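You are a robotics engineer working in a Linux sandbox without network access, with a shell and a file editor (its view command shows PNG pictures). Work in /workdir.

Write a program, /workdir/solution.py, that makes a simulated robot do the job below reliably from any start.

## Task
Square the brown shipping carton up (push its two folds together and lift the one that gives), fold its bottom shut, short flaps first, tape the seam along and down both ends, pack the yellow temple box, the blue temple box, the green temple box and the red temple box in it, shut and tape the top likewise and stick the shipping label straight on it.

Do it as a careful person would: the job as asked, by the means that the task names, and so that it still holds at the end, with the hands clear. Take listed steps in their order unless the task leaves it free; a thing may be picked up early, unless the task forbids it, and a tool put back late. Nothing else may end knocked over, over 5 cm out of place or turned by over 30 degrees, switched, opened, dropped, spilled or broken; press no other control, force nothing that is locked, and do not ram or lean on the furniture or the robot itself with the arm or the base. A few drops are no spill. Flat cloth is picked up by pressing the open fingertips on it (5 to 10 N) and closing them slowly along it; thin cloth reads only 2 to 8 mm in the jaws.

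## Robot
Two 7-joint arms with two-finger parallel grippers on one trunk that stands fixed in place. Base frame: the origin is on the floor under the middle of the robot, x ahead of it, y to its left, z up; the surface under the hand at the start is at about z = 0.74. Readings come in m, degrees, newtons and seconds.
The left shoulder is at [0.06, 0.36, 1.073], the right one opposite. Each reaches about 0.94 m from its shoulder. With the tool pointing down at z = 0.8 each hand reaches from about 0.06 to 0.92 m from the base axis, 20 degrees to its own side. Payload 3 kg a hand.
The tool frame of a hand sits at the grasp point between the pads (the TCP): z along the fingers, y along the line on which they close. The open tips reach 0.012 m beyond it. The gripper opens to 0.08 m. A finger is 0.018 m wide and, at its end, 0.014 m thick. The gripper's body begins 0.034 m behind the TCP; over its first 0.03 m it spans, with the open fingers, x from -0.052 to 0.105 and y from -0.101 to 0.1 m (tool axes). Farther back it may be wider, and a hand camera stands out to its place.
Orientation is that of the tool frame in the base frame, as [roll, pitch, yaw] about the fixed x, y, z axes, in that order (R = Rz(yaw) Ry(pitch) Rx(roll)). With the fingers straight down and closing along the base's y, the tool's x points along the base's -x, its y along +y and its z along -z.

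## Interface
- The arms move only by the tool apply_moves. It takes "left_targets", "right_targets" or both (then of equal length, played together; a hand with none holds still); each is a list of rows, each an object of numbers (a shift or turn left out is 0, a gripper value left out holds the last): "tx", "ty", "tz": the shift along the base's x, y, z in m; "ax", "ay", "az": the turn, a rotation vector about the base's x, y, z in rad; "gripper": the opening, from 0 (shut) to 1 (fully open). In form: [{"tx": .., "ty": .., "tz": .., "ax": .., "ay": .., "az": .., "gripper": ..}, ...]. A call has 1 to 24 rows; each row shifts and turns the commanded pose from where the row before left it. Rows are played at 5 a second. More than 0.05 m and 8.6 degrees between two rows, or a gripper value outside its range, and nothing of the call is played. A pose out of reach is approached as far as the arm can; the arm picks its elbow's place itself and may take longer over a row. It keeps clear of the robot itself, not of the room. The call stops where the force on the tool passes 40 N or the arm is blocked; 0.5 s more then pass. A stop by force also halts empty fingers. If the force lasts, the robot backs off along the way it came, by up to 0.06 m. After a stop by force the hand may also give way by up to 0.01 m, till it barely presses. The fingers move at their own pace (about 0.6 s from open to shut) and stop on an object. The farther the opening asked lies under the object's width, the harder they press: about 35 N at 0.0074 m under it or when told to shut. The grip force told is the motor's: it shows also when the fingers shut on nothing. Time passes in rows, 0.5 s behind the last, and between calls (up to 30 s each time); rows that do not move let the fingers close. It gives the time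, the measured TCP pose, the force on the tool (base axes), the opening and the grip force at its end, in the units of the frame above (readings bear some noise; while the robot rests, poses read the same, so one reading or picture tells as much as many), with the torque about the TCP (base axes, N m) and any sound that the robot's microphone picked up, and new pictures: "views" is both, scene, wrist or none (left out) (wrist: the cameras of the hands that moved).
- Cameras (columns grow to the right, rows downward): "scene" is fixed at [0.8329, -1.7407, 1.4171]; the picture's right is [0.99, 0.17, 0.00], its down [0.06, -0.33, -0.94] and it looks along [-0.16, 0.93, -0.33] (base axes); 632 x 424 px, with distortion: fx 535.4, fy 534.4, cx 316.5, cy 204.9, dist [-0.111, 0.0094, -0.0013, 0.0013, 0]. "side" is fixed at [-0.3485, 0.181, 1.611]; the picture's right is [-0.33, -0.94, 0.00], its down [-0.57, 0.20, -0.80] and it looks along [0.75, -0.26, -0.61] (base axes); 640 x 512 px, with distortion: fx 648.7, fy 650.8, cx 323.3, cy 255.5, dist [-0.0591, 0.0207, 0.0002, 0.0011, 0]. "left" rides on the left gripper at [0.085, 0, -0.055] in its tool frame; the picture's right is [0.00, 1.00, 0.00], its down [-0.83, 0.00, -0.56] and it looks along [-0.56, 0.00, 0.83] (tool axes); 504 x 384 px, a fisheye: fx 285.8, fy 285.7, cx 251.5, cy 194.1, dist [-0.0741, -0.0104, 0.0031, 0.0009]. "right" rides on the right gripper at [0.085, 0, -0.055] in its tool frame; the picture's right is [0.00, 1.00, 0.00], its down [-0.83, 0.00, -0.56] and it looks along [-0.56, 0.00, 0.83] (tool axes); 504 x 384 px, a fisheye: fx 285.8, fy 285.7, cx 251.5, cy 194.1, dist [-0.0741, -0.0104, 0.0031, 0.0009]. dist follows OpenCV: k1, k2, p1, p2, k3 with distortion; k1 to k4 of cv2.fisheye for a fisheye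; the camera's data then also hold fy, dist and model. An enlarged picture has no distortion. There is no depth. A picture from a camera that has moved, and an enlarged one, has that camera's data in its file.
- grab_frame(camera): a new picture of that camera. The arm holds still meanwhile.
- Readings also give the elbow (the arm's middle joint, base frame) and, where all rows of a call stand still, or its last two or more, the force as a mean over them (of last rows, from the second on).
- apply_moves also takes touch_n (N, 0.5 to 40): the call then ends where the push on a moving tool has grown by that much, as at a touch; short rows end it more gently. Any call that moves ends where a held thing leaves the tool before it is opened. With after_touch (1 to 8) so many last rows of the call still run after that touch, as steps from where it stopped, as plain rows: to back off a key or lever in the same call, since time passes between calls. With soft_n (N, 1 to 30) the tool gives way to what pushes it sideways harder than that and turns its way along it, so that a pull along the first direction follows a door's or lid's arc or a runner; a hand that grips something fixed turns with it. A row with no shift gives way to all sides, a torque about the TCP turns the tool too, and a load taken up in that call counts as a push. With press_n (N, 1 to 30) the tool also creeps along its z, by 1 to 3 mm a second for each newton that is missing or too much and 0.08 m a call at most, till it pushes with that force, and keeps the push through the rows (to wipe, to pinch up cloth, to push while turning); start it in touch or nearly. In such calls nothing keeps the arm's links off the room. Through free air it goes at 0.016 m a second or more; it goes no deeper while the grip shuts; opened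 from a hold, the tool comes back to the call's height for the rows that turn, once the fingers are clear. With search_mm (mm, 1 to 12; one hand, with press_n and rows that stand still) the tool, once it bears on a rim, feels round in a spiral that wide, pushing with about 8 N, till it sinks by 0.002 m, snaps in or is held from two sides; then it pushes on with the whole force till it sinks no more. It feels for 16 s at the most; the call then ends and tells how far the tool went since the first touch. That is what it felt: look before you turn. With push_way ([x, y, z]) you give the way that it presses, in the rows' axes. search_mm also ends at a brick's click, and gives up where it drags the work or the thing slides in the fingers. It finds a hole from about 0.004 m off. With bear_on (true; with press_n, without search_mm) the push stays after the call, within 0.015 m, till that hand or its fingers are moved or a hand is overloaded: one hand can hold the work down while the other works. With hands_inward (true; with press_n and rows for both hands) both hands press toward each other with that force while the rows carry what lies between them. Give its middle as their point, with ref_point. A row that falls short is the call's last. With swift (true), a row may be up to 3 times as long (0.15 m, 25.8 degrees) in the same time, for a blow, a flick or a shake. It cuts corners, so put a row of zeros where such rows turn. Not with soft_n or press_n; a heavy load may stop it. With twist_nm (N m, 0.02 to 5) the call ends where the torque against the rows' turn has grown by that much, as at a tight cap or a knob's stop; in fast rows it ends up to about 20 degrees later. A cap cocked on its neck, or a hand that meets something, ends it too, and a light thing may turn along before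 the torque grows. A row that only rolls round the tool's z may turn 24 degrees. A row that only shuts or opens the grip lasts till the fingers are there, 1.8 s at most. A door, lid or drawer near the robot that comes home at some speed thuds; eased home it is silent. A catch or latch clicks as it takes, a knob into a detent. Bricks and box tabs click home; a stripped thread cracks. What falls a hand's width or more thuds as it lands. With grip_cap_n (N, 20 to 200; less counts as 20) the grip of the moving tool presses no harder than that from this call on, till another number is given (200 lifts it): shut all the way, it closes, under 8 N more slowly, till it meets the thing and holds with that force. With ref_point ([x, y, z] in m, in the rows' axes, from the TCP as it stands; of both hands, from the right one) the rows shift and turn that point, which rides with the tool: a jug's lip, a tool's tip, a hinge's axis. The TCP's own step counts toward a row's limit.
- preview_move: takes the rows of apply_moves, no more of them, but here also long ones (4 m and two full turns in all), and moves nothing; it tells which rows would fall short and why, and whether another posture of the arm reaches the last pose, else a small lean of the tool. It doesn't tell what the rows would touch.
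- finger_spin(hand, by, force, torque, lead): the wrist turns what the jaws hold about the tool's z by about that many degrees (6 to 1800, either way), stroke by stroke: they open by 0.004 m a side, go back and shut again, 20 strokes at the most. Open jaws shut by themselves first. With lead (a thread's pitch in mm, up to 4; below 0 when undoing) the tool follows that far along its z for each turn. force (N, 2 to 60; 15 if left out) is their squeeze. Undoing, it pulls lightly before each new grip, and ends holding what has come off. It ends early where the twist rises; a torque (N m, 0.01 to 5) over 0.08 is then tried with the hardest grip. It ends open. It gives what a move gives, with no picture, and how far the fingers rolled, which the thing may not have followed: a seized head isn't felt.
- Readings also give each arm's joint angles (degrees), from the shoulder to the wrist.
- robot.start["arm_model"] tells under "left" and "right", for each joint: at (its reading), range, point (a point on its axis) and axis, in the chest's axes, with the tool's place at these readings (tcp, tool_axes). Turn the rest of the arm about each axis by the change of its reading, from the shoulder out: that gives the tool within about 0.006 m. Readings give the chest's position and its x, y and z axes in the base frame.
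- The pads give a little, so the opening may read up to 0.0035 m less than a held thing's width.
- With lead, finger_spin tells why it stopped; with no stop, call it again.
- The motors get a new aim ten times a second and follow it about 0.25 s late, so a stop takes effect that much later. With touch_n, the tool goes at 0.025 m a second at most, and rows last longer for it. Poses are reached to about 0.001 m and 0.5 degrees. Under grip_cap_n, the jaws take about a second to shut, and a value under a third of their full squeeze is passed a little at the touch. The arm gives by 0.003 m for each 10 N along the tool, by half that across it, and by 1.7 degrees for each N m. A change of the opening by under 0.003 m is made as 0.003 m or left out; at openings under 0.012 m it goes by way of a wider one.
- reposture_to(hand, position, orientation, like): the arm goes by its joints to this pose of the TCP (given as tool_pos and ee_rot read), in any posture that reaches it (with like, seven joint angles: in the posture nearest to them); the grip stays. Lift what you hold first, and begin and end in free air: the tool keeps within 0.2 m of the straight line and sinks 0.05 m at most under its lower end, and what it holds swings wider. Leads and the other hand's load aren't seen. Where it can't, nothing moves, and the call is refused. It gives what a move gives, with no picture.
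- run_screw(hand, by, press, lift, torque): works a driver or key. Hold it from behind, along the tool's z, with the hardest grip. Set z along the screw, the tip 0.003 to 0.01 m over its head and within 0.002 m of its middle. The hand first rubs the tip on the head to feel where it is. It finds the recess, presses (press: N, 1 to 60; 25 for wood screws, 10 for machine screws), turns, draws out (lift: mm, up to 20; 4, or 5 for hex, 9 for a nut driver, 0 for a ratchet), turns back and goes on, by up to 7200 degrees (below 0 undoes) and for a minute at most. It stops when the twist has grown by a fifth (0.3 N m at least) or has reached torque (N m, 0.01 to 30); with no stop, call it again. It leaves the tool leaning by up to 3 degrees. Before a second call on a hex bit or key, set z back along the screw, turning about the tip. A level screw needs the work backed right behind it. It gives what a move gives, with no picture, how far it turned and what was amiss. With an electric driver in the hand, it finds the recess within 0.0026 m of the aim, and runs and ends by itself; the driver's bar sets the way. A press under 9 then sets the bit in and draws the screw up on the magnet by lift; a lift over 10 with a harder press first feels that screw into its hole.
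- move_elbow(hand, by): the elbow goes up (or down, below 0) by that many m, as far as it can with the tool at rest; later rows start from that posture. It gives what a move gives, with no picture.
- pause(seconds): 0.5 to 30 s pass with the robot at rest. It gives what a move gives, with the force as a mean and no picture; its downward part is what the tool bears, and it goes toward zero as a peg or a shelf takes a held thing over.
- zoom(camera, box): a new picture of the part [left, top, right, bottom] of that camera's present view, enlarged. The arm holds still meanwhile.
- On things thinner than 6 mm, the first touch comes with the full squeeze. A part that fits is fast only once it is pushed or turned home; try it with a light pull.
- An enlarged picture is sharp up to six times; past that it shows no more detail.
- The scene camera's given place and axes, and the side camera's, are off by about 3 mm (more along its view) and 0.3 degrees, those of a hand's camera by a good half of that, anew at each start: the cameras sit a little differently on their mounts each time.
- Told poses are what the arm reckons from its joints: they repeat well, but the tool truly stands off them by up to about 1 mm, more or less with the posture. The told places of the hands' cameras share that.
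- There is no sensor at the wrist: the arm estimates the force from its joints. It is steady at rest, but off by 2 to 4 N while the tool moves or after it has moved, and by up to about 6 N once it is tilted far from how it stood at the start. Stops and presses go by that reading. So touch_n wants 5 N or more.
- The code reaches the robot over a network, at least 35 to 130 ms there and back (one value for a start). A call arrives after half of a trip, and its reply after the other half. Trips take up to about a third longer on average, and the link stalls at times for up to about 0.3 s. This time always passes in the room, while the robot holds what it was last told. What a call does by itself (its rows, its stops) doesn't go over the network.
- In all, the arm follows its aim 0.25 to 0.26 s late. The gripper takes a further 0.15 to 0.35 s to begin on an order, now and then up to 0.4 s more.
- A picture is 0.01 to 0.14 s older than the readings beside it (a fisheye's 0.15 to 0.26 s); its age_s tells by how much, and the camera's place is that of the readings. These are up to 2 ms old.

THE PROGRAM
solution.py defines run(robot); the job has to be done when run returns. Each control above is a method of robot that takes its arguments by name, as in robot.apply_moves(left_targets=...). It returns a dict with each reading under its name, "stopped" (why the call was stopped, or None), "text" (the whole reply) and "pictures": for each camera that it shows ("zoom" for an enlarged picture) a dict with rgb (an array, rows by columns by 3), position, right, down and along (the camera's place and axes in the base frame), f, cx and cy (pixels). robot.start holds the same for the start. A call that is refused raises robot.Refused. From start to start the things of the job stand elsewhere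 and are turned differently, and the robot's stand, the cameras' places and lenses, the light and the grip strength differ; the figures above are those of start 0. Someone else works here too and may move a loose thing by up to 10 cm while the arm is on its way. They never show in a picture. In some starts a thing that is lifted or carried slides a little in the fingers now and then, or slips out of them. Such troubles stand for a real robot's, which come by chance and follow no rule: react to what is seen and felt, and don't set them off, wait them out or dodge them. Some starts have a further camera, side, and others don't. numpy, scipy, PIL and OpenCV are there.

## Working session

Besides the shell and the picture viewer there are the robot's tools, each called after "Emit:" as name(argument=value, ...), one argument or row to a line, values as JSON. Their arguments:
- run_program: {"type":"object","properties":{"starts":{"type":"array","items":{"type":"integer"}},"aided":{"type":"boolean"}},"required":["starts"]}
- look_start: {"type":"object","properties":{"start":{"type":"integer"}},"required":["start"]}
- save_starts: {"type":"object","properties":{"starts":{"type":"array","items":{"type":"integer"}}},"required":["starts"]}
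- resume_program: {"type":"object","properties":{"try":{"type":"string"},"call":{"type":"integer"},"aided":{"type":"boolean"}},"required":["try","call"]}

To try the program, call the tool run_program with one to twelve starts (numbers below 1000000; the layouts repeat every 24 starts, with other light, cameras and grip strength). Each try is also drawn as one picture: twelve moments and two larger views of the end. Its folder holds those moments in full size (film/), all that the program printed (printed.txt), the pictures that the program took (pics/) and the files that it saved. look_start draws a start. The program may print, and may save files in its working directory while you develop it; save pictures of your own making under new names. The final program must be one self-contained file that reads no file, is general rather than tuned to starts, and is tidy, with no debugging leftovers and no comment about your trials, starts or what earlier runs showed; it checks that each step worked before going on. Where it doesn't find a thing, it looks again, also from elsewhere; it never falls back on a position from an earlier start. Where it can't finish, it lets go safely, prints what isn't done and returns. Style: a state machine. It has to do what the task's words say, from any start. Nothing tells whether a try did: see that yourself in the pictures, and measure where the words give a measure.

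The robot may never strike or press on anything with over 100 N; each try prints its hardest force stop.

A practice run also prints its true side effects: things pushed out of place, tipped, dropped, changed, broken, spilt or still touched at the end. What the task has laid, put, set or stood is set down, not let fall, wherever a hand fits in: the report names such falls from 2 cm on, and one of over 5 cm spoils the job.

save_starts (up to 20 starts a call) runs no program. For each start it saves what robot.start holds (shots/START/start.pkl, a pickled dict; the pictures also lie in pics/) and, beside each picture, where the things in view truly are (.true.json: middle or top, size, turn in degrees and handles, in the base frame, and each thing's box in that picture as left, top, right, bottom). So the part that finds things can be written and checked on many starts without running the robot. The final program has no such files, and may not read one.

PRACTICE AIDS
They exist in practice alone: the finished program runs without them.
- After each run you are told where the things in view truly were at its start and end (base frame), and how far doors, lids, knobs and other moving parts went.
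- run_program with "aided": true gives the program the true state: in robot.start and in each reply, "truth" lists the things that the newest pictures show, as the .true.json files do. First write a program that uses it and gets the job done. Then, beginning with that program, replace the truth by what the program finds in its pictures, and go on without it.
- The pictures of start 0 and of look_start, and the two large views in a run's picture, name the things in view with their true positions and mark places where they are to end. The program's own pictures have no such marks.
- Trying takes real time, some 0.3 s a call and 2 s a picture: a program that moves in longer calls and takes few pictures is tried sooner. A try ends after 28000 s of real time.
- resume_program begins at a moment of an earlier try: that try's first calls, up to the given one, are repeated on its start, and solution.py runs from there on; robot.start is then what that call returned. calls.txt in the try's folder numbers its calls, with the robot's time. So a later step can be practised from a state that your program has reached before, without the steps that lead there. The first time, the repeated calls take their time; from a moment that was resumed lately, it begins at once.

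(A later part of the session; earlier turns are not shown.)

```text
truly, parts that move: brown shipping carton front bottom flap turns from 90 (shut) to 0 (open) degrees: 0 at the start, -1.5 to 90.3 on the way, 90 at the end; brown shipping carton left bottom flap turns from 90 (shut) to 0 (open) degrees: 0 at the start, -0.8 to 131.3 on the way, 89.7 at the end; brown shipping carton back bottom flap turns from 90 (shut) to 0 (open) degrees: 0 at the start, -5.2 to 90.3 on the way, 90 at the end; brown shipping carton left wall turns from 90 (shut) to 0 (open) degrees: 2 at the start, 2 to 132.7 on the way, 87.7 at the end; brown shipping carton back wall turns from 90 (shut) to 0 (open) degrees: 178 at the start, 47.3 to 178 on the way, 92.3 at the end; brown shipping carton right bottom flap turns from 90 (shut) to 0 (open) degrees: -0 at the start, -0 to 129.4 on the way, 89.7 at the end; brown shipping carton right wall turns from 90 (shut) to 0 (open) degrees: 2 at the start, 2 to 132.7 on the way, 87.7 at the end; brown shipping carton left top flap turns from 90 (shut) to 0 (open) degrees: 0 at the start, -0.6 to 131.5 on the way, 89.9 at the end
pick_box: the green box is not in the jaws
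The carton is packed, taped and labelled.

start 175: the program ran to its end; ended at 1107 s after 542 calls; force stops 2, the hardest at 40 N; side effects: none; picture: runs/092_start175/film.png
truly, at the start (base frame, m): brown shipping carton middle [0.645, -0.168, 0.742], turned -45.0 degrees; yellow temple box middle [0.457, -0.094, 0.757], turned 47.0 degrees; brown shipping carton inside top [0.613, -0.2, 0.828], turned -45.0 degrees; blue temple box middle [0.4, -0.018, 0.757], turned -88.0 degrees; green temple box middle [0.564, 0.012, 0.757], turned 46.0 degrees; red temple box middle [0.507, 0.068, 0.757], turned 43.0 degrees; shipping label middle [0.634, 0.139, 0.815], turned -45.0 degrees; brown shipping carton left bottom flap middle [0.556, -0.207, 0.749], turned to 0.0 degrees (shut 90.0, open 0.0); brown shipping carton front bottom flap middle [0.578, -0.235, 0.742], turned to 0.0 degrees (shut 90.0, open 0.0); label feeder middle [0.653, 0.158, 0.777], turned -45.0 degrees; brown shipping carton left wall middle [0.62, -0.144, 0.749], turned to 2.0 degrees (shut 90.0, open 0.0); brown shipping carton left top flap middle [0.684, -0.08, 0.749], turned to 0.0 degrees (shut 90.0, open 0.0); brown shipping carton back bottom flap middle [0.699, -0.355, 0.752], turned to 0.0 degrees (shut 90.0, open 0.0); brown shipping carton front top flap middle [0.711, -0.102, 0.742], turned to 0.0 degrees (shut 90.0, open 0.0); brown shipping carton back wall middle [0.765, -0.289, 0.752], turned to 178.0 degrees (shut 90.0, open 0.0); brown shipping carton right bottom flap middle [0.726, -0.377, 0.745], turned to -0.0 degrees (shut 90.0, open 0.0)
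truly, at the end (base frame, m): brown shipping carton middle [0.698, -0.178, 0.792], turned -60.0 degrees; yellow temple box middle [0.588, -0.136, 0.764], turned 35.0 degrees; brown shipping carton inside top [0.623, -0.222, 0.748], turned -60.0 degrees; blue temple box middle [0.684, -0.299, 0.764], turned -152.0 degrees; green temple box middle [0.666, -0.261, 0.764], turned -152.0 degrees; red temple box middle [0.63, -0.202, 0.762], turned 32.0 degrees; shipping label middle [0.671, -0.215, 0.845], turned 31.0 degrees; brown shipping carton back top flap middle [0.589, -0.249, 0.843], turned to 90.0 degrees (shut 90.0, open 0.0); brown shipping carton right top flap middle [0.663, -0.293, 0.839], turned to 89.9 degrees (shut 90.0, open 0.0); brown shipping carton back wall middle [0.551, -0.271, 0.792], turned to 92.3 degrees (shut 90.0, open 0.0); brown shipping carton right wall middle [0.686, -0.33, 0.792], turned to 87.7 degrees (shut 90.0, open 0.0); brown shipping carton front top flap middle [0.661, -0.2, 0.843], turned to 90.2 degrees (shut 90.0, open 0.0)
truly, parts that move: brown shipping carton left bottom flap turns from 90 (shut) to 0 (open) degrees: 0 at the start, 0 to 131.5 on the way, 89.7 at the end; brown shipping carton front bottom flap turns from 90 (shut) to 0 (open) degrees: 0 at the start, -1.3 to 90.3 on the way, 90 at the end; brown shipping carton left wall turns from 90 (shut) to 0 (open) degrees: 2 at the start, 2 to 131.5 on the way, 87.7 at the end; brown shipping carton left top flap turns from 90 (shut) to 0 (open) degrees: 0 at the start, -0.6 to 134.7 on the way, 89.9 at the end; brown shipping carton back bottom flap turns from 90 (shut) to 0 (open) degrees: 0 at the start, -4.9 to 90.3 on the way, 90 at the end; brown shipping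 carton front top flap turns from 90 (shut) to 0 (open) degrees: 0 at the start, -5.3 to 90.3 on the way, 90.2 at the end; brown shipping carton back wall turns from 90 (shut) to 0 (open) degrees: 178 at the start, 48.5 to 178 on the way, 92.3 at the end; brown shipping carton right bottom flap turns from 90 (shut) to 0 (open) degrees: -0 at the start, -0 to 131.1 on the way, 89.7 at the end
pick_box: the yellow box is not in the jaws
pick_box: stopped in row 5 (right hand): the force on the tool passed its limit at 40 N (the readings are from after the stop); the commanded pose is now the measured one
pick_box: stopped in row 6 (right hand): the force on the tool passed its limit at 40 N (the readings are from after the stop); the commanded pose is now the measured one
The carton is packed, taped and labelled.

start 176: the program ran to its end; ended at 1028 s after 505 calls; force stops 0; side effects: none; picture: runs/092_start176/film.png
truly, at the start (base frame, m): brown shipping carton middle [0.645, -0.239, 0.742], turned -45.0 degrees; yellow temple box middle [0.457, -0.165, 0.757], turned 47.0 degrees; brown shipping carton inside top [0.613, -0.271, 0.828], turned -45.0 degrees; blue temple box middle [0.378, -0.091, 0.757], turned 20.0 degrees; green temple box middle [0.564, -0.059, 0.757], turned 46.0 degrees; red temple box middle [0.507, -0.002, 0.757], turned 43.0 degrees; shipping label middle [0.634, 0.069, 0.815], turned -45.0 degrees; label feeder middle [0.653, 0.087, 0.777], turned -45.0 degrees; brown shipping carton left bottom flap middle [0.556, -0.278, 0.749], turned to 0.0 degrees (shut 90.0, open 0.0); brown shipping carton front bottom flap middle [0.579, -0.305, 0.742], turned to 0.0 degrees (shut 90.0, open 0.0); brown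 shipping carton left wall middle [0.62, -0.214, 0.749], turned to 2.0 degrees (shut 90.0, open 0.0); brown shipping carton back bottom flap middle [0.699, -0.425, 0.752], turned to 0.0 degrees (shut 90.0, open 0.0); brown shipping carton right bottom flap middle [0.726, -0.448, 0.745], turned to -0.0 degrees (shut 90.0, open 0.0); brown shipping carton back wall middle [0.765, -0.359, 0.752], turned to 178.0 degrees (shut 90.0, open 0.0); brown shipping carton left top flap middle [0.684, -0.151, 0.749], turned to 0.0 degrees (shut 90.0, open 0.0); brown shipping carton front top flap middle [0.711, -0.173, 0.742], turned to 0.0 degrees (shut 90.0, open 0.0)
truly, at the end (base frame, m): brown shipping carton middle [0.661, -0.214, 0.792], turned -60.0 degrees; yellow temple box middle [0.551, -0.167, 0.764], turned 33.0 degrees; brown shipping carton inside top [0.586, -0.258, 0.748], turned -60.0 degrees; blue temple box middle [0.648, -0.329, 0.764], turned 29.0 degrees; green temple box middle [0.575, -0.202, 0.764], turned 33.0 degrees; red temple box middle [0.609, -0.261, 0.762], turned 31.0 degrees; shipping label middle [0.633, -0.252, 0.845], turned 30.0 degrees; brown shipping carton right top flap middle [0.626, -0.329, 0.839], turned to 89.9 degrees (shut 90.0, open 0.0); brown shipping carton back top flap middle [0.552, -0.285, 0.843], turned to 90.0 degrees (shut 90.0, open 0.0); brown shipping carton back wall middle [0.515, -0.307, 0.792], turned to 92.3 degrees (shut 90.0, open 0.0); brown shipping carton right wall middle [0.649, -0.366, 0.792], turned to 87.7 degrees (shut 90.0, open 0.0); brown shipping carton front top flap middle [0.624, -0.236, 0.843], turned to 90.2 degrees (shut 90.0, open 0.0); brown shipping carton left top flap middle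 [0.55, -0.192, 0.839], turned to 89.9 degrees (shut 90.0, open 0.0); brown shipping carton back bottom flap middle [0.552, -0.285, 0.742], turned to 90.0 degrees (shut 90.0, open 0.0)
truly, parts that move: brown shipping carton left bottom flap turns from 90 (shut) to 0 (open) degrees: 0 at the start, -0.2 to 130.6 on the way, 89.7 at the end; brown shipping carton front bottom flap turns from 90 (shut) to 0 (open) degrees: 0 at the start, -1.5 to 90.3 on the way, 90 at the end; brown shipping carton left wall turns from 90 (shut) to 0 (open) degrees: 2 at the start, 2 to 131.8 on the way, 87.7 at the end; brown shipping carton back bottom flap turns from 90 (shut) to 0 (open) degrees: 0 at the start, -5.4 to 90.3 on the way, 90 at the end; brown shipping carton right bottom flap turns from 90 (shut) to 0 (open) degrees: -0 at the start, -0 to 131.6 on the way, 89.7 at the end; brown shipping carton back wall turns from 90 (shut) to 0 (open) degrees: 178 at the start, 48.2 to 178 on the way, 92.3 at the end; brown shipping carton left top flap turns from 90 (shut) to 0 (open) degrees: 0 at the start, -0.6 to 131.4 on the way, 89.9 at the end; brown shipping carton front top flap turns from 90 (shut) to 0 (open) degrees: 0 at the start, -5 to 90.3 on the way, 90.2 at the end
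The carton is packed, taped and labelled.

start 177: the program ran to its end; ended at 1097 s after 531 calls; force stops 0; side effects: none; picture: runs/092_start177/film.png
truly, at the start (base frame, m): brown shipping carton middle [0.652, -0.176, 0.742], turned -59.0 degrees; yellow temple box middle [0.427, -0.143, 0.757], turned 56.0 degrees; brown shipping carton inside top [0.614, -0.199, 0.828], turned -59.0 degrees; blue temple box middle [0.361, -0.09, 0.757], turned -128.0 degrees; green temple box middle [0.522, -0.03, 0.757], turned -157.0 degrees; red temple box middle [0.455, 0.035, 0.757], turned 58.0 degrees; shipping label middle [0.575, 0.122, 0.815], turned -57.0 degrees; label feeder middle [0.597, 0.137, 0.777], turned -57.0 degrees; brown shipping carton back bottom flap middle [0.66, -0.37, 0.752], turned to 0.0 degrees (shut 90.0, open 0.0); brown shipping carton front bottom flap middle [0.572, -0.225, 0.742], turned to 0.0 degrees (shut 90.0, open 0.0); brown shipping carton left bottom flap middle [0.557, -0.193, 0.749], turned to 0.0 degrees (shut 90.0, open 0.0); brown shipping carton right bottom flap middle [0.681, -0.398, 0.745], turned to -0.0 degrees (shut 90.0, open 0.0); brown shipping carton back wall middle [0.74, -0.322, 0.752], turned to 178.0 degrees (shut 90.0, open 0.0); brown shipping carton left wall middle [0.634, -0.146, 0.749], turned to 2.0 degrees (shut 90.0, open 0.0); brown shipping carton right wall middle [0.758, -0.352, 0.745], turned to 2.0 degrees (shut 90.0, open 0.0); brown shipping carton back top flap middle [0.82, -0.273, 0.752], turned to 0.0 degrees (shut 90.0, open 0.0)
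truly, at the end (base frame, m): brown shipping carton middle [0.661, -0.217, 0.792], turned -60.0 degrees; yellow temple box middle [0.554, -0.174, 0.764], turned 33.0 degrees; brown shipping carton inside top [0.587, -0.261, 0.748], turned -60.0 degrees; blue temple box middle [0.65, -0.338, 0.764], turned -151.0 degrees; green temple box middle [0.626, -0.302, 0.764], turned 29.0 degrees; red temple box middle [0.592, -0.24, 0.762], turned 32.0 degrees; shipping label middle [0.633, -0.26, 0.845], turned 30.0 degrees; brown shipping carton right top flap middle [0.627, -0.332, 0.839], turned to 89.9 degrees (shut 90.0, open 0.0); brown shipping carton back top flap middle [0.552, -0.288, 0.843], turned to 90.0 degrees (shut 90.0, open 0.0); brown shipping carton back wall middle [0.515, -0.31, 0.792], turned to 92.0 degrees (shut 90.0, open 0.0); brown shipping carton right wall middle [0.65, -0.369, 0.792], turned to 88.0 degrees (shut 90.0, open 0.0); brown shipping carton front top flap middle [0.624, -0.239, 0.843], turned to 90.1 degrees (shut 90.0, open 0.0); brown shipping carton left top flap middle [0.549, -0.195, 0.839], turned to 89.9 degrees (shut 90.0, open 0.0); brown shipping carton right bottom flap middle [0.627, -0.332, 0.745], turned to 89.7 degrees (shut 90.0, open 0.0); brown shipping carton back bottom flap middle [0.552, -0.288, 0.742], turned to 90.0 degrees (shut 90.0, open 0.0)
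truly, parts that move: brown shipping carton back bottom flap turns from 90 (shut) to 0 (open) degrees: 0 at the start, -4.9 to 90.4 on the way, 90 at the end; brown shipping carton front bottom flap turns from 90 (shut) to 0 (open) degrees: 0 at the start, -1.3 to 90.3 on the way, 90 at the end; brown shipping carton left bottom flap turns from 90 (shut) to 0 (open) degrees: 0 at the start, -0.3 to 131.1 on the way, 89.7 at the end; brown shipping carton right bottom flap turns from 90 (shut) to 0 (open) degrees: -0 at the start, -0 to 132 on the way, 89.7 at the end; brown shipping carton back wall turns from 90 (shut) to 0 (open) degrees: 178 at the start, 48.5 to 178 on the way, 92 at the end; brown shipping carton left wall turns from 90 (shut) to 0 (open) degrees: 2 at the start, 2 to 131.5 on the way, 88 at the end; brown shipping carton right wall turns from 90 (shut) to 0 (open) degrees: 2 at the start, 2 to 131.5 on the way, 88 at the end; brown shipping carton back top flap turns from 90 (shut) to 0 (open) degrees: 0 at the start, -0.6 to 90.3 on the way, 90 at the end
pick_box: a finger meets something at the yellow box
The carton is packed, taped and labelled.

start 178: the program ran to its end; ended at 1054 s after 518 calls; force stops 0; side effects: none; picture: runs/092_start178/film.png
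truly, at the start (base frame, m): brown shipping carton middle [0.645, -0.168, 0.742], turned -45.0 degrees; yellow temple box middle [0.457, -0.094, 0.757], turned 47.0 degrees; brown shipping carton inside top [0.613, -0.2, 0.828], turned -45.0 degrees; blue temple box middle [0.349, -0.054, 0.757], turned -92.0 degrees; green temple box middle [0.564, 0.012, 0.757], turned 46.0 degrees; red temple box middle [0.507, 0.068, 0.757], turned 43.0 degrees; shipping label middle [0.634, 0.139, 0.815], turned -45.0 degrees; label feeder middle [0.653, 0.158, 0.777], turned -45.0 degrees; brown shipping carton left bottom flap middle [0.556, -0.207, 0.749], turned to 0.0 degrees (shut 90.0, open 0.0); brown shipping carton front bottom flap middle [0.578, -0.235, 0.742], turned to 0.0 degrees (shut 90.0, open 0.0); brown shipping carton left wall middle [0.62, -0.144, 0.749], turned to 2.0 degrees (shut 90.0, open 0.0); brown shipping carton left top flap middle [0.684, -0.08, 0.749], turned to 0.0 degrees (shut 90.0, open 0.0); brown shipping carton back bottom flap middle [0.699, -0.355, 0.752], turned to 0.0 degrees (shut 90.0, open 0.0); brown shipping carton front top flap middle [0.711, -0.102, 0.742], turned to 0.0 degrees (shut 90.0, open 0.0); brown shipping carton back wall middle [0.765, -0.289, 0.752], turned to 178.0 degrees (shut 90.0, open 0.0); brown shipping carton right bottom flap middle [0.726, -0.377, 0.745], turned to -0.0 degrees (shut 90.0, open 0.0)
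truly, at the end (base frame, m): brown shipping carton middle [0.694, -0.187, 0.792], turned -60.0 degrees; yellow temple box middle [0.583, -0.146, 0.764], turned 36.0 degrees; brown shipping carton inside top [0.62, -0.231, 0.748], turned -60.0 degrees; blue temple box middle [0.684, -0.308, 0.764], turned -150.0 degrees; green temple box middle [0.663, -0.271, 0.764], turned -150.0 degrees; red temple box middle [0.63, -0.214, 0.762], turned 31.0 degrees; shipping label middle [0.666, -0.228, 0.845], turned 31.0 degrees; brown shipping carton back top flap middle [0.585, -0.258, 0.843], turned to 90.0 degrees (shut 90.0, open 0.0); brown shipping carton right top flap middle [0.66, -0.302, 0.839], turned to 89.8 degrees (shut 90.0, open 0.0); brown shipping carton back wall middle [0.548, -0.28, 0.792], turned to 92.1 degrees (shut 90.0, open 0.0); brown shipping carton right wall middle [0.683, -0.339, 0.792], turned to 87.9 degrees (shut 90.0, open 0.0); brown shipping carton front top flap middle [0.657, -0.209, 0.843], turned to 90.1 degrees (shut 90.0, open 0.0); brown shipping carton left top flap middle [0.582, -0.165, 0.839], turned to 89.8 degrees (shut 90.0, open 0.0)
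truly, parts that move: brown shipping carton left bottom flap turns from 90 (shut) to 0 (open) degrees: 0 at the start, 0 to 129.2 on the way, 89.7 at the end; brown shipping carton front bottom flap turns from 90 (shut) to 0 (open) degrees: 0 at the start, -1.5 to 90.3 on the way, 90 at the end; brown shipping carton left wall turns from 90 (shut) to 0 (open) degrees: 2 at the start, 2 to 131.4 on the way, 87.9 at the end; brown shipping carton left top flap turns from 90 (shut) to 0 (open) degrees: 0 at the start, -0.7 to 131.2 on the way, 89.8 at the end; brown shipping carton back bottom flap turns from 90 (shut) to 0 (open) degrees: 0 at the start, -4.8 to 90.3 on the way, 90 at the end; brown shipping carton front top flap turns from 90 (shut) to 0 (open) degrees: 0 at the start, -3.3 to 90.3 on the way, 90.1 at the end; brown shipping carton back wall turns from 90 (shut) to 0 (open) degrees: 178 at the start, 48.6 to 178 on the way, 92.1 at the end; brown shipping carton right bottom flap turns from 90 (shut) to 0 (open) degrees: -0 at the start, -0 to 132.3 on the way, 89.7 at the end
place_box: stopped in row 7 (right hand): the held thing left the tool; the commanded pose is now the measured one
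The carton is packed, taped and labelled.

start 179: the program ran to its end; ended at 1140 s after 557 calls; force stops 2, the hardest at 40 N; side effects: none; picture: runs/092_start179/film.png
truly, at the start (base frame, m): brown shipping carton middle [0.6, -0.248, 0.742], turned -35.0 degrees; yellow temple box middle [0.459, -0.131, 0.757], turned 36.0 degrees; brown shipping carton inside top [0.574, -0.285, 0.828], turned -35.0 degrees; blue temple box middle [0.405, -0.039, 0.757], turned 21.0 degrees; green temple box middle [0.549, 0.019, 0.757], turned 18.0 degrees; red temple box middle [0.708, -0.022, 0.757], turned -27.0 degrees; shipping label middle [0.628, 0.159, 0.815], turned -59.0 degrees; brown shipping carton left bottom flap middle [0.519, -0.301, 0.749], turned to 0.0 degrees (shut 90.0, open 0.0); brown shipping carton front bottom flap middle [0.546, -0.325, 0.742], turned to 0.0 degrees (shut 90.0, open 0.0); brown shipping carton left wall middle [0.571, -0.228, 0.749], turned to 2.0 degrees (shut 90.0, open 0.0); brown shipping carton back bottom flap middle [0.684, -0.423, 0.752], turned to 0.0 degrees (shut 90.0, open 0.0); brown shipping carton back wall middle [0.739, -0.347, 0.752], turned to 178.0 degrees (shut 90.0, open 0.0); brown shipping carton left top flap middle [0.623, -0.155, 0.749], turned to 0.0 degrees (shut 90.0, open 0.0); brown shipping carton right bottom flap middle [0.715, -0.44, 0.745], turned to -0.0 degrees (shut 90.0, open 0.0); brown shipping carton front top flap middle [0.654, -0.172, 0.742], turned to 0.0 degrees (shut 90.0, open 0.0); brown shipping carton right wall middle [0.767, -0.367, 0.745], turned to 2.0 degrees (shut 90.0, open 0.0)
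truly, at the end (base frame, m): brown shipping carton middle [0.676, -0.199, 0.792], turned -54.0 degrees; yellow temple box middle [0.561, -0.164, 0.764], turned 38.0 degrees; brown shipping carton inside top [0.606, -0.25, 0.748], turned -54.0 degrees; blue temple box middle [0.674, -0.321, 0.764], turned 35.0 degrees; green temple box middle [0.586, -0.198, 0.764], turned 38.0 degrees; red temple box middle [0.63, -0.257, 0.762], turned 38.0 degrees; shipping label middle [0.653, -0.24, 0.845], turned 36.0 degrees; brown shipping carton back top flap middle [0.574, -0.28, 0.843], turned to 90.0 degrees (shut 90.0, open 0.0); brown shipping carton right top flap middle [0.652, -0.317, 0.839], turned to 89.9 degrees (shut 90.0, open 0.0); brown shipping carton back wall middle [0.539, -0.305, 0.792], turned to 92.1 degrees (shut 90.0, open 0.0); brown shipping carton right wall middle [0.679, -0.351, 0.792], turned to 87.9 degrees (shut 90.0, open 0.0); brown shipping carton front top flap middle [0.641, -0.224, 0.843], turned to 90.2 degrees (shut 90.0, open 0.0); brown shipping carton left top flap middle [0.563, -0.187, 0.839], turned to 89.9 degrees (shut 90.0, open 0.0); brown shipping carton back bottom flap middle [0.574, -0.28, 0.742], turned to 90.0 degrees (shut 90.0, open 0.0); brown shipping carton right bottom flap middle [0.652, -0.317, 0.745], turned to 89.7 degrees (shut 90.0, open 0.0)
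truly, parts that move: brown shipping carton left bottom flap turns from 90 (shut) to 0 (open) degrees: 0 at the start, -0.3 to 131.7 on the way, 89.7 at the end; brown shipping carton front bottom flap turns from 90 (shut) to 0 (open) degrees: 0 at the start, -1.3 to 90.3 on the way, 90 at the end; brown shipping carton left wall turns from 90 (shut) to 0 (open) degrees: 2 at the start, 2 to 131.3 on the way, 87.9 at the end; brown shipping carton back bottom flap turns from 90 (shut) to 0 (open) degrees: 0 at the start, -5.2 to 90.3 on the way, 90 at the end; brown shipping carton back wall turns from 90 (shut) to 0 (open) degrees: 178 at the start, 48.7 to 178 on the way, 92.1 at the end; brown shipping carton left top flap turns from 90 (shut) to 0 (open) degrees: 0 at the start, -0.2 to 131.5 on the way, 89.9 at the end; brown shipping carton right bottom flap turns from 90 (shut) to 0 (open) degrees: -0 at the start, -0.2 to 131.7 on the way, 89.7 at the end; brown shipping carton front top flap turns from 90 (shut) to 0 (open) degrees: 0 at the start, -1.9 to 90.3 on the way, 90.2 at the end
fold_long_flaps: stopped in row 6 (left hand): the force on the tool passed its limit at 40 N (the readings are from after the stop); the commanded pose is now the measured one
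fold_long_flaps: stopped in row 5 (right hand): the force on the tool passed its limit at 40 N (the readings are from after the stop); the commanded pose is now the measured one
The carton is packed, taped and labelled.

start 180: the program ran to its end; ended at 511 s after 243 calls; force stops 0; side effects: none; picture: runs/092_start180/film.png
truly, at the start (base frame, m): brown shipping carton middle [0.628, -0.2, 0.742], turned -34.0 degrees; yellow temple box middle [0.456, -0.097, 0.757], turned 40.0 degrees; brown shipping carton inside top [0.604, -0.237, 0.828], turned -34.0 degrees; blue temple box middle [0.365, -0.044, 0.757], turned -12.0 degrees; green temple box middle [0.564, -0.005, 0.757], turned 57.0 degrees; red temple box middle [0.488, 0.042, 0.757], turned 48.0 degrees; shipping label middle [0.618, 0.144, 0.815], turned -30.0 degrees; brown shipping carton left bottom flap middle [0.549, -0.255, 0.749], turned to 0.0 degrees (shut 90.0, open 0.0); brown shipping carton front bottom flap middle [0.576, -0.278, 0.742], turned to 0.0 degrees (shut 90.0, open 0.0); label feeder middle [0.631, 0.166, 0.777], turned -30.0 degrees; brown shipping carton back bottom flap middle [0.717, -0.372, 0.752], turned to 0.0 degrees (shut 90.0, open 0.0); brown shipping carton left wall middle [0.599, -0.18, 0.749], turned to 2.0 degrees (shut 90.0, open 0.0); brown shipping carton right bottom flap middle [0.749, -0.388, 0.745], turned to -0.0 degrees (shut 90.0, open 0.0); brown shipping carton back wall middle [0.77, -0.294, 0.752], turned to 178.0 degrees (shut 90.0, open 0.0); brown shipping carton right wall middle [0.799, -0.314, 0.745], turned to 2.0 degrees (shut 90.0, open 0.0); brown shipping carton left top flap middle [0.649, -0.105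, 0.749], turned to 0.0 degrees (shut 90.0, open 0.0)
truly, at the end (base frame, m): brown shipping carton middle [0.533, -0.241, 0.876], turned -53.0 degrees; yellow temple box middle [0.456, -0.097, 0.757], turned 40.0 degrees; brown shipping carton inside top [0.602, -0.189, 0.921], turned -53.0 degrees; blue temple box middle [0.365, -0.044, 0.757], turned -12.0 degrees; green temple box middle [0.564, -0.005, 0.757], turned 57.0 degrees; red temple box middle [0.488, 0.042, 0.757], turned 48.0 degrees; shipping label middle [0.618, 0.144, 0.815], turned -30.0 degrees; brown shipping carton front bottom flap middle [0.568, -0.215, 0.927], turned to 90.2 degrees (shut 90.0, open 0.0); brown shipping carton right bottom flap middle [0.653, -0.253, 0.923], turned to 89.9 degrees (shut 90.0, open 0.0); brown shipping carton right wall middle [0.678, -0.288, 0.876], turned to 87.9 degrees (shut 90.0, open 0.0); brown shipping carton back bottom flap middle [0.641, -0.167, 0.927], turned to 90.2 degrees (shut 90.0, open 0.0); brown shipping carton left bottom flap middle [0.555, -0.13, 0.923], turned to 89.9 degrees (shut 90.0, open 0.0); brown shipping carton front top flap middle [0.534, -0.241, 0.783], turned to 0.8 degrees (shut 90.0, open 0.0); brown shipping carton right top flap middle [0.677, -0.288, 0.787], turned to 0.7 degrees (shut 90.0, open 0.0)
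truly, parts that move: brown shipping carton left bottom flap turns from 90 (shut) to 0 (open) degrees: 0 at the start, -0.4 to 130.3 on the way, 89.9 at the end; brown shipping carton front bottom flap turns from 90 (shut) to 0 (open) degrees: 0 at the start, -1.5 to 90.3 on the way, 90.2 at the end; brown shipping carton back bottom flap turns from 90 (shut) to 0 (open) degrees: 0 at the start, -5.2 to 90.3 on the way, 90.2 at the end; brown shipping carton left wall turns from 90 (shut) to 0 (open) degrees: 2 at the start, 2 to 132 on the way, 87.9 at the end; brown shipping carton right bottom flap turns from 90 (shut) to 0 (open) degrees: -0 at the start, -0.7 to 130.9 on the way, 89.9 at the end; brown shipping carton back wall turns from 90 (shut) to 0 (open) degrees: 178 at the start, 48 to 178 on the way, 92.1 at the end; brown shipping carton right wall turns from 90 (shut) to 0 (open) degrees: 2 at the start, 2 to 132 on the way, 87.9 at the end; brown shipping carton left top flap turns from 90 (shut) to 0 (open) degrees: 0 at the start, -0.7 to 0 on the way, -0.5 at the end
return_gun: stopped (right hand): the held thing left the tool; the commanded pose is now the measured one
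take_gun: a pose is out of reach
take_gun: a pose is out of reach
take_gun: a pose is out of reach
take_gun: a pose is out of reach
take_gun: a pose is out of reach
take_gun: a pose is out of reach
take_gun: a pose is out of reach
take_gun: a pose is out of reach
Not done: tape its bottom; pack the boxes; fold its top; tape its top; put the tape gun back; stick the label on straight
```

```bash
cd /workdir; ls runs/092_start180; ls runs/092_start180/pics | tail -50 | grep png | tr '\n' ' '; sed -n 165,215p runs/092_start180/calls.txt | cut -c1-220
```

```text
calls.txt
film
film.png
pics
printed.txt
solution.py
179_right.png 200_left.png 201_right.png 204_right.png 211_left.png 212_right.png 215_right.png 222_left.png 223_right.png 226_right.png 233_left.png 234_right.png 237_right.png 244_left.png 245_right.png 248_right.png 255_left.png 256_right.png 258_right.png 266_left.png 267_right.png 269_right.png 277_left.png 278_right.png 280_right.png 165 338.7 s grab_frame
166 339.0 s grab_frame
167 343.8 s apply_moves
168 343.9 s grab_frame
169 348.3 s apply_moves
170 349.8 s apply_moves
171 350.6 s apply_moves
172 354.4 s reposture_to
173 356.5 s reposture_to
174 359.2 s apply_moves
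175 359.3 s grab_frame
176 359.5 s grab_frame
177 365.0 s apply_moves
178 365.2 s grab_frame
179 369.4 s apply_moves
180 371.5 s apply_moves
181 373.1 s apply_moves
182 376.7 s reposture_to
183 378.7 s reposture_to
184 381.3 s apply_moves
185 381.5 s grab_frame
186 381.6 s grab_frame
187 388.1 s apply_moves
188 388.3 s grab_frame
189 392.6 s apply_moves
190 394.2 s apply_moves
191 395.1 s apply_moves
192 398.8 s reposture_to
193 400.8 s reposture_to
194 403.4 s apply_moves
195 403.5 s grab_frame
196 403.7 s grab_frame
197 410.9 s apply_moves
198 411.1 s grab_frame
199 415.4 s apply_moves
200 416.9 s apply_moves
201 417.7 s apply_moves
202 421.6 s reposture_to
203 423.5 s reposture_to
204 426.1 s apply_moves
205 426.3 s grab_frame
206 426.4 s grab_frame
207 432.9 s apply_moves
208 433.0 s grab_frame
209 437.3 s apply_moves
210 439.0 s apply_moves
211 440.0 s apply_moves
212 443.7 s reposture_to
213 445.7 s reposture_to
214 448.4 s apply_moves
215 448.5 s grab_frame
```

View /workdir/runs/092_start180/film.png

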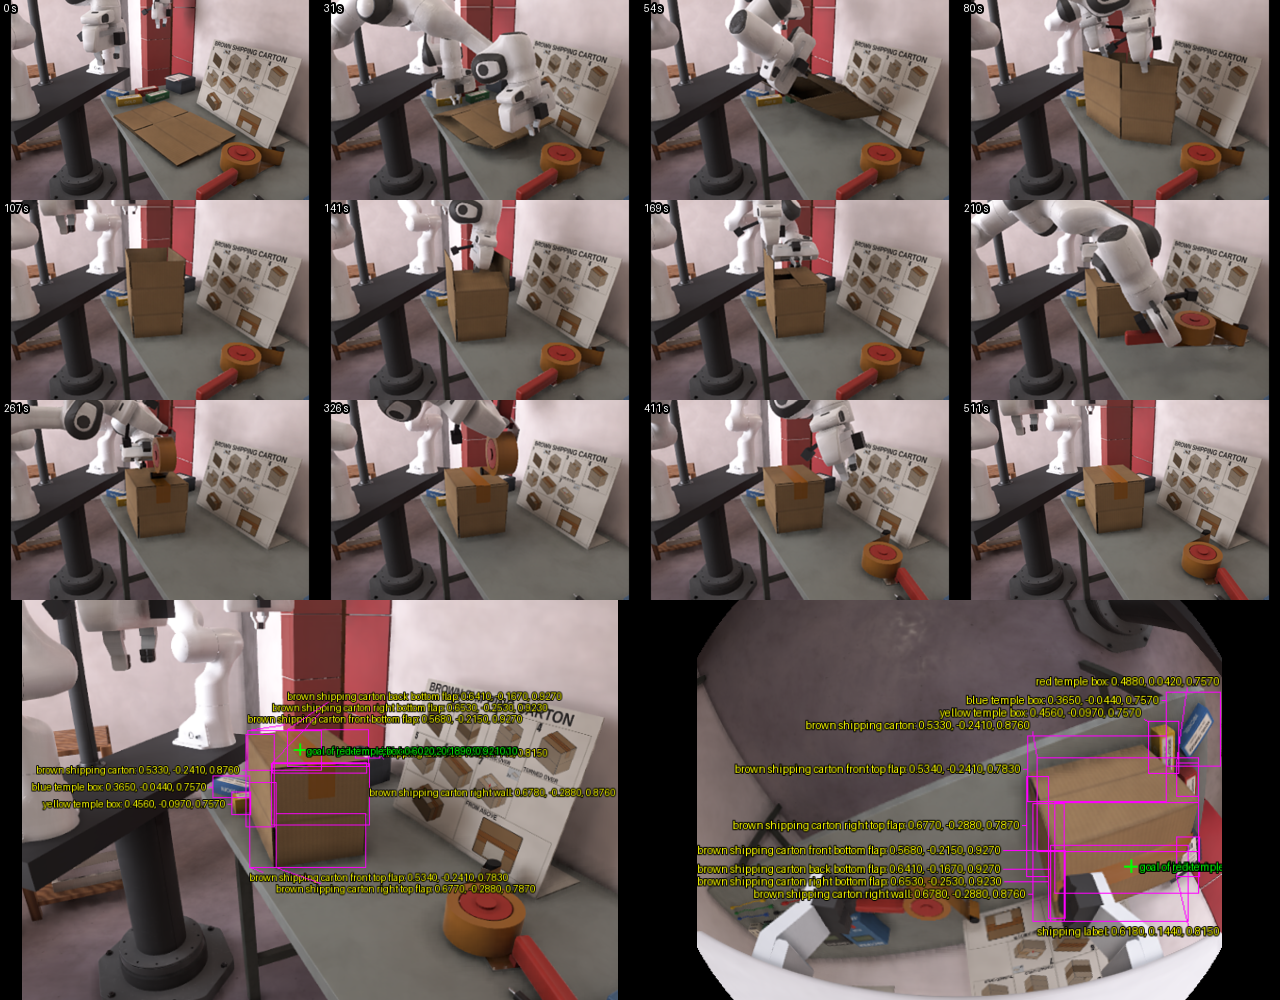

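```bash
cd /workdir; sed -n 145,168p runs/092_start180/calls.txt | cut -c1-220; ls runs/092_start180/film; cat runs/092_start180/printed.txt; for r in runs/085_start141 runs/089_start144; do echo $r; grep -n -B5 -A1 "left the tool" $r/log.txt | cut -c1-260; grep inhand $r/out.txt | head -8; done; grep -l "left the tool" runs/0[6-9]*/log.txt | tr '\n' ' '
```

```text
145 300.0 s apply_moves
146 300.1 s grab_frame
147 302.9 s apply_moves
148 303.8 s apply_moves
149 305.4 s apply_moves
150 306.3 s apply_moves
151 307.9 s apply_moves
152 309.6 s apply_moves
153 310.8 s apply_moves
154 312.0 s apply_moves
155 313.5 s apply_moves
156 315.7 s apply_moves
157 319.5 s apply_moves
158 323.2 s apply_moves
159 325.6 s reposture_to
160 327.3 s reposture_to
161 328.4 s apply_moves
162 331.9 s reposture_to
163 335.7 s reposture_to
164 338.6 s apply_moves
165 338.7 s grab_frame
166 339.0 s grab_frame
167 343.8 s apply_moves
168 343.9 s grab_frame
00_0s.png
01_31s.png
02_54s.png
03_80s.png
04_107s.png
05_141s.png
06_169s.png
07_210s.png
08_261s.png
09_326s.png
10_411s.png
11_511s.png
return_gun: stopped (right hand): the held thing left the tool; the commanded pose is now the measured one
take_gun: a pose is out of reach
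take_gun: a pose is out of reach
take_gun: a pose is out of reach
take_gun: a pose is out of reach
take_gun: a pose is out of reach
take_gun: a pose is out of reach
take_gun: a pose is out of reach
take_gun: a pose is out of reach
Not done: tape its bottom; pack the boxes; fold its top; tape its top; put the tape gun back; stick the label on straight
runs/085_start141
20-20 grab_frame t=None     | Lw22  
21-21 apply_moves t=41.7 r[573 -382 1000] F[3 2 3] w36.0 q[-1 -5 -4 140 26 35 20]    | Lw22  
22-22 reposture_to t=44.4 r[583 -370 879] F[2 0 2] w36.0 q[-45 17 37 138 99 34 -58]    | Lw22  
23-23 apply_moves t=46.5 r[626 -327 809] F[2 0 2] w36.0 q[-37 34 35 126 108 26 -70]    | Lw22  
24-24 apply_moves t=47.8 r[626 -327 810] F[2 0 2] w15.9 q[-37 34 35 126 108 26 -71]    | Kb-2 Lw20  
25:25 apply_moves t=49.1 r[630 -322 852] F[1 1 1] w15.1 q[-38 28 37 128 105 26 -63]  stopped in row 4 (right hand): the held thing left the tool; the commanded pose is now the measured one  | Kb-2 Lw31  
26-26 apply_moves t=50.7 r[646 -306 894] F[1 0 2] w15.1 q[-36 23 39 128 101 24 -54]    | Kb-2 Lw32  
--
156-156 apply_moves t=308.7 l[658 -137 979] F[2 -0 0] w0.0 q[34 42 0 74 34 57 -156]    | Kb90 Kt2 Fb90 Lb90 Lw88 Rb90  cart[-4 -2] 1.0
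157-157 apply_moves t=310.8 l[587 -40 1219] F[2 -0 -1] w0.0 q[31 12 -2 86 30 76 -151]    | Kb90 Kt2 Fb90 Lb90 Lw88 Rb90  cart[-4 -2] 1.0
158-158 apply_moves t=314.6 r[494 -30 1193] F[-1 1 -3] w21.9 q[-74 44 125 140 -110 53 56] snap   | Kb90 Kt2 Fb90 Lb90 Lw88 Rb90  cart[-4 -2] 1.0
159-159 apply_moves t=318.5 r[736 -369 1180] F[1 -1 -1] w21.9 q[-80 77 100 114 -79 33 3]    | Kb90 Fb90 Lb90 Lw88 Rb90  cart[-4 -2] 1.0
160-160 reposture_to t=320.9 r[788 -445 1147] F[3 0 -1] w21.9 q[-76 62 86 101 -13 29 -30]    | Kb90 Fb90 Lb90 Lw88 Rb90  cart[-4 -2] 1.0
161:161 reposture_to t=322.9 r[827 -504 1058] F[2 0 4] w0.0 q[-64 66 69 78 22 51 -34] thud stopped (right hand): the held thing left the tool; the commanded pose is now the measured one  | Kb90 Fb90 Lb90 Lw88 Rb90  cart[-16 -2] 0.0
162-162 apply_moves t=324.0 r[827 -504 1057] F[2 0 4] w0.0 q[-64 66 69 78 22 51 -34] thud, thud   | Kb90 Fb90 Lb90 Lw88 Rb90  cart[-16 -2] 0.0
  100 inhand d[1 0 -0] piv-0.0 s0.54 w21.9 grip34 err h[1 0 -1] c[-0 -0 -0]
  107 inhand d[1 0 0] piv0.0 s0.63 w21.9 grip34 err h[1 0 -0] c[-0 -1 -1]
  147 inhand d[2 0 -0] piv0.0 s0.56 w21.9 grip34 err h[-0 1 0] c[0 -1 -1]
runs/089_start144
19-19 grab_frame t=None     | Lw21  
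20-20 apply_moves t=39.7 r[572 -473 999] F[-1 1 1] w36.0 q[-9 -1 -7 133 28 45 -1]    | Lw21  
21-21 reposture_to t=41.6 r[582 -461 878] F[-3 0 1] w36.0 q[-48 20 26 132 71 46 -49]    | Lw21  
22-22 apply_moves t=43.8 r[615 -411 807] F[-2 -1 1] w36.0 q[-42 33 28 126 77 36 -56]    | Lw21  
23-23 apply_moves t=45.0 r[615 -411 807] F[-2 0 1] w16.2 q[-42 33 28 126 78 36 -56]    | Kb-3 Lw19  
24:24 apply_moves t=46.4 r[619 -405 850] F[-0 0 -1] w15.2 q[-42 27 29 128 76 38 -50]  stopped in row 4 (right hand): the held thing left the tool; the commanded pose is now the measured one  | Kb-3 Lw30  
25-25 apply_moves t=48.0 r[632 -386 892] F[-2 0 -0] w15.2 q[-40 22 30 128 76 38 -44]    | Kb-3 Lw31  
--
158-158 apply_moves t=303.6 l[616 -170 979] F[-2 0 -1] w0.0 q[38 39 2 80 34 52 -154]    | Kb90 Kt2 Fb90 Lb90 Lw88 Rb90  cart[0 -2] 1.6
159-159 apply_moves t=306.3 l[546 -74 1219] F[-1 2 -1] w0.0 q[36 9 -1 91 30 71 -147]    | Kb90 Kt2 Fb90 Lb90 Lw88 Rb90  cart[0 -2] 1.6
160-160 apply_moves t=310.1 r[453 -61 1193] F[-3 1 -4] w22.0 q[-80 53 132 149 -109 58 54] snap   | Kb90 Kt2 Fb90 Lb90 Lw88 Rb90  cart[0 -2] 1.6
161-161 apply_moves t=313.7 r[696 -399 1180] F[-4 1 -4] w21.8 q[-88 81 103 120 -78 36 -0]    | Kb90 Kt2 Fb90 Lb90 Lw88 Rb90  cart[0 -2] 1.6
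162-162 reposture_to t=316.0 r[749 -477 1147] F[-1 -0 -2] w21.8 q[-85 63 90 107 -13 31 -32]    | Kb90 Fb90 Lb90 Lw88 Rb90  cart[0 -2] 1.6
163:163 reposture_to t=317.9 r[788 -535 1057] F[-5 -1 2] w0.0 q[-72 65 71 84 22 53 -36] thud stopped (right hand): the held thing left the tool; the commanded pose is now the measured one  | Kb90 Fb90 Lb90 Lw88 Rb90  cart[-20 -2] -0.4
164-164 apply_moves t=318.9 r[788 -535 1057] F[-5 -0 2] w0.0 q[-72 65 71 84 22 53 -36]    | Kb90 Fb90 Lb90 Lw88 Rb90  cart[-20 -2] -0.4
  99 inhand d[2 0 0] piv-0.0 s0.56 w21.8 grip26 err h[2 -1 0] c[2 -2 -0]
  106 inhand d[2 0 0] piv0.0 s0.64 w21.8 grip26 err h[2 0 1] c[2 -0 -2]
  147 inhand d[2 0 0] piv-0.0 s0.50 w21.8 grip26 err h[2 -0 0] c[2 -1 -2]
runs/061_start4/log.txt runs/062_start4/log.txt runs/063_start4/log.txt runs/069_start9/log.txt runs/075_start1/log.txt runs/075_start9/log.txt runs/076_start0/log.txt runs/076_start2/log.txt runs/076_start3/log.txt runs/076_start4/log.txt runs/076_start5/log.txt runs/076_start7/log.txt runs/077_start0/log.txt runs/077_start2/log.txt runs/078_start0/log.txt runs/078_start2/log.txt runs/078_start5/log.txt runs/079_start20/log.txt runs/079_start3/log.txt runs/079_start4/log.txt runs/079_start5/log.txt runs/079_start7/log.txt runs/079_start8/log.txt runs/080_start36/log.txt runs/080_start37/log.txt runs/080_start44/log.txt runs/080_start46/log.txt runs/080_start47/log.txt runs/081_start25/log.txt runs/081_start60/log.txt runs/081_start68/log.txt runs/081_start70/log.txt runs/081_start71/log.txt runs/085_start120/log.txt runs/085_start122/log.txt runs/085_start123/log.txt runs/085_start124/log.txt runs/085_start127/log.txt runs/085_start128/log.txt runs/085_start129/log.txt runs/085_start133/log.txt runs/085_start139/log.txt runs/085_start141/log.txt runs/085_start143/log.txt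 runs/089_start144/log.txt runs/089_start145/log.txt runs/089_start152/log.txt runs/089_start154/log.txt runs/089_start155/log.txt runs/089_start156/log.txt runs/089_start160/log.txt runs/089_start161/log.txt runs/089_start162/log.txt runs/089_start164/log.txt runs/089_start166/log.txt runs/090_start144/log.txt 
```

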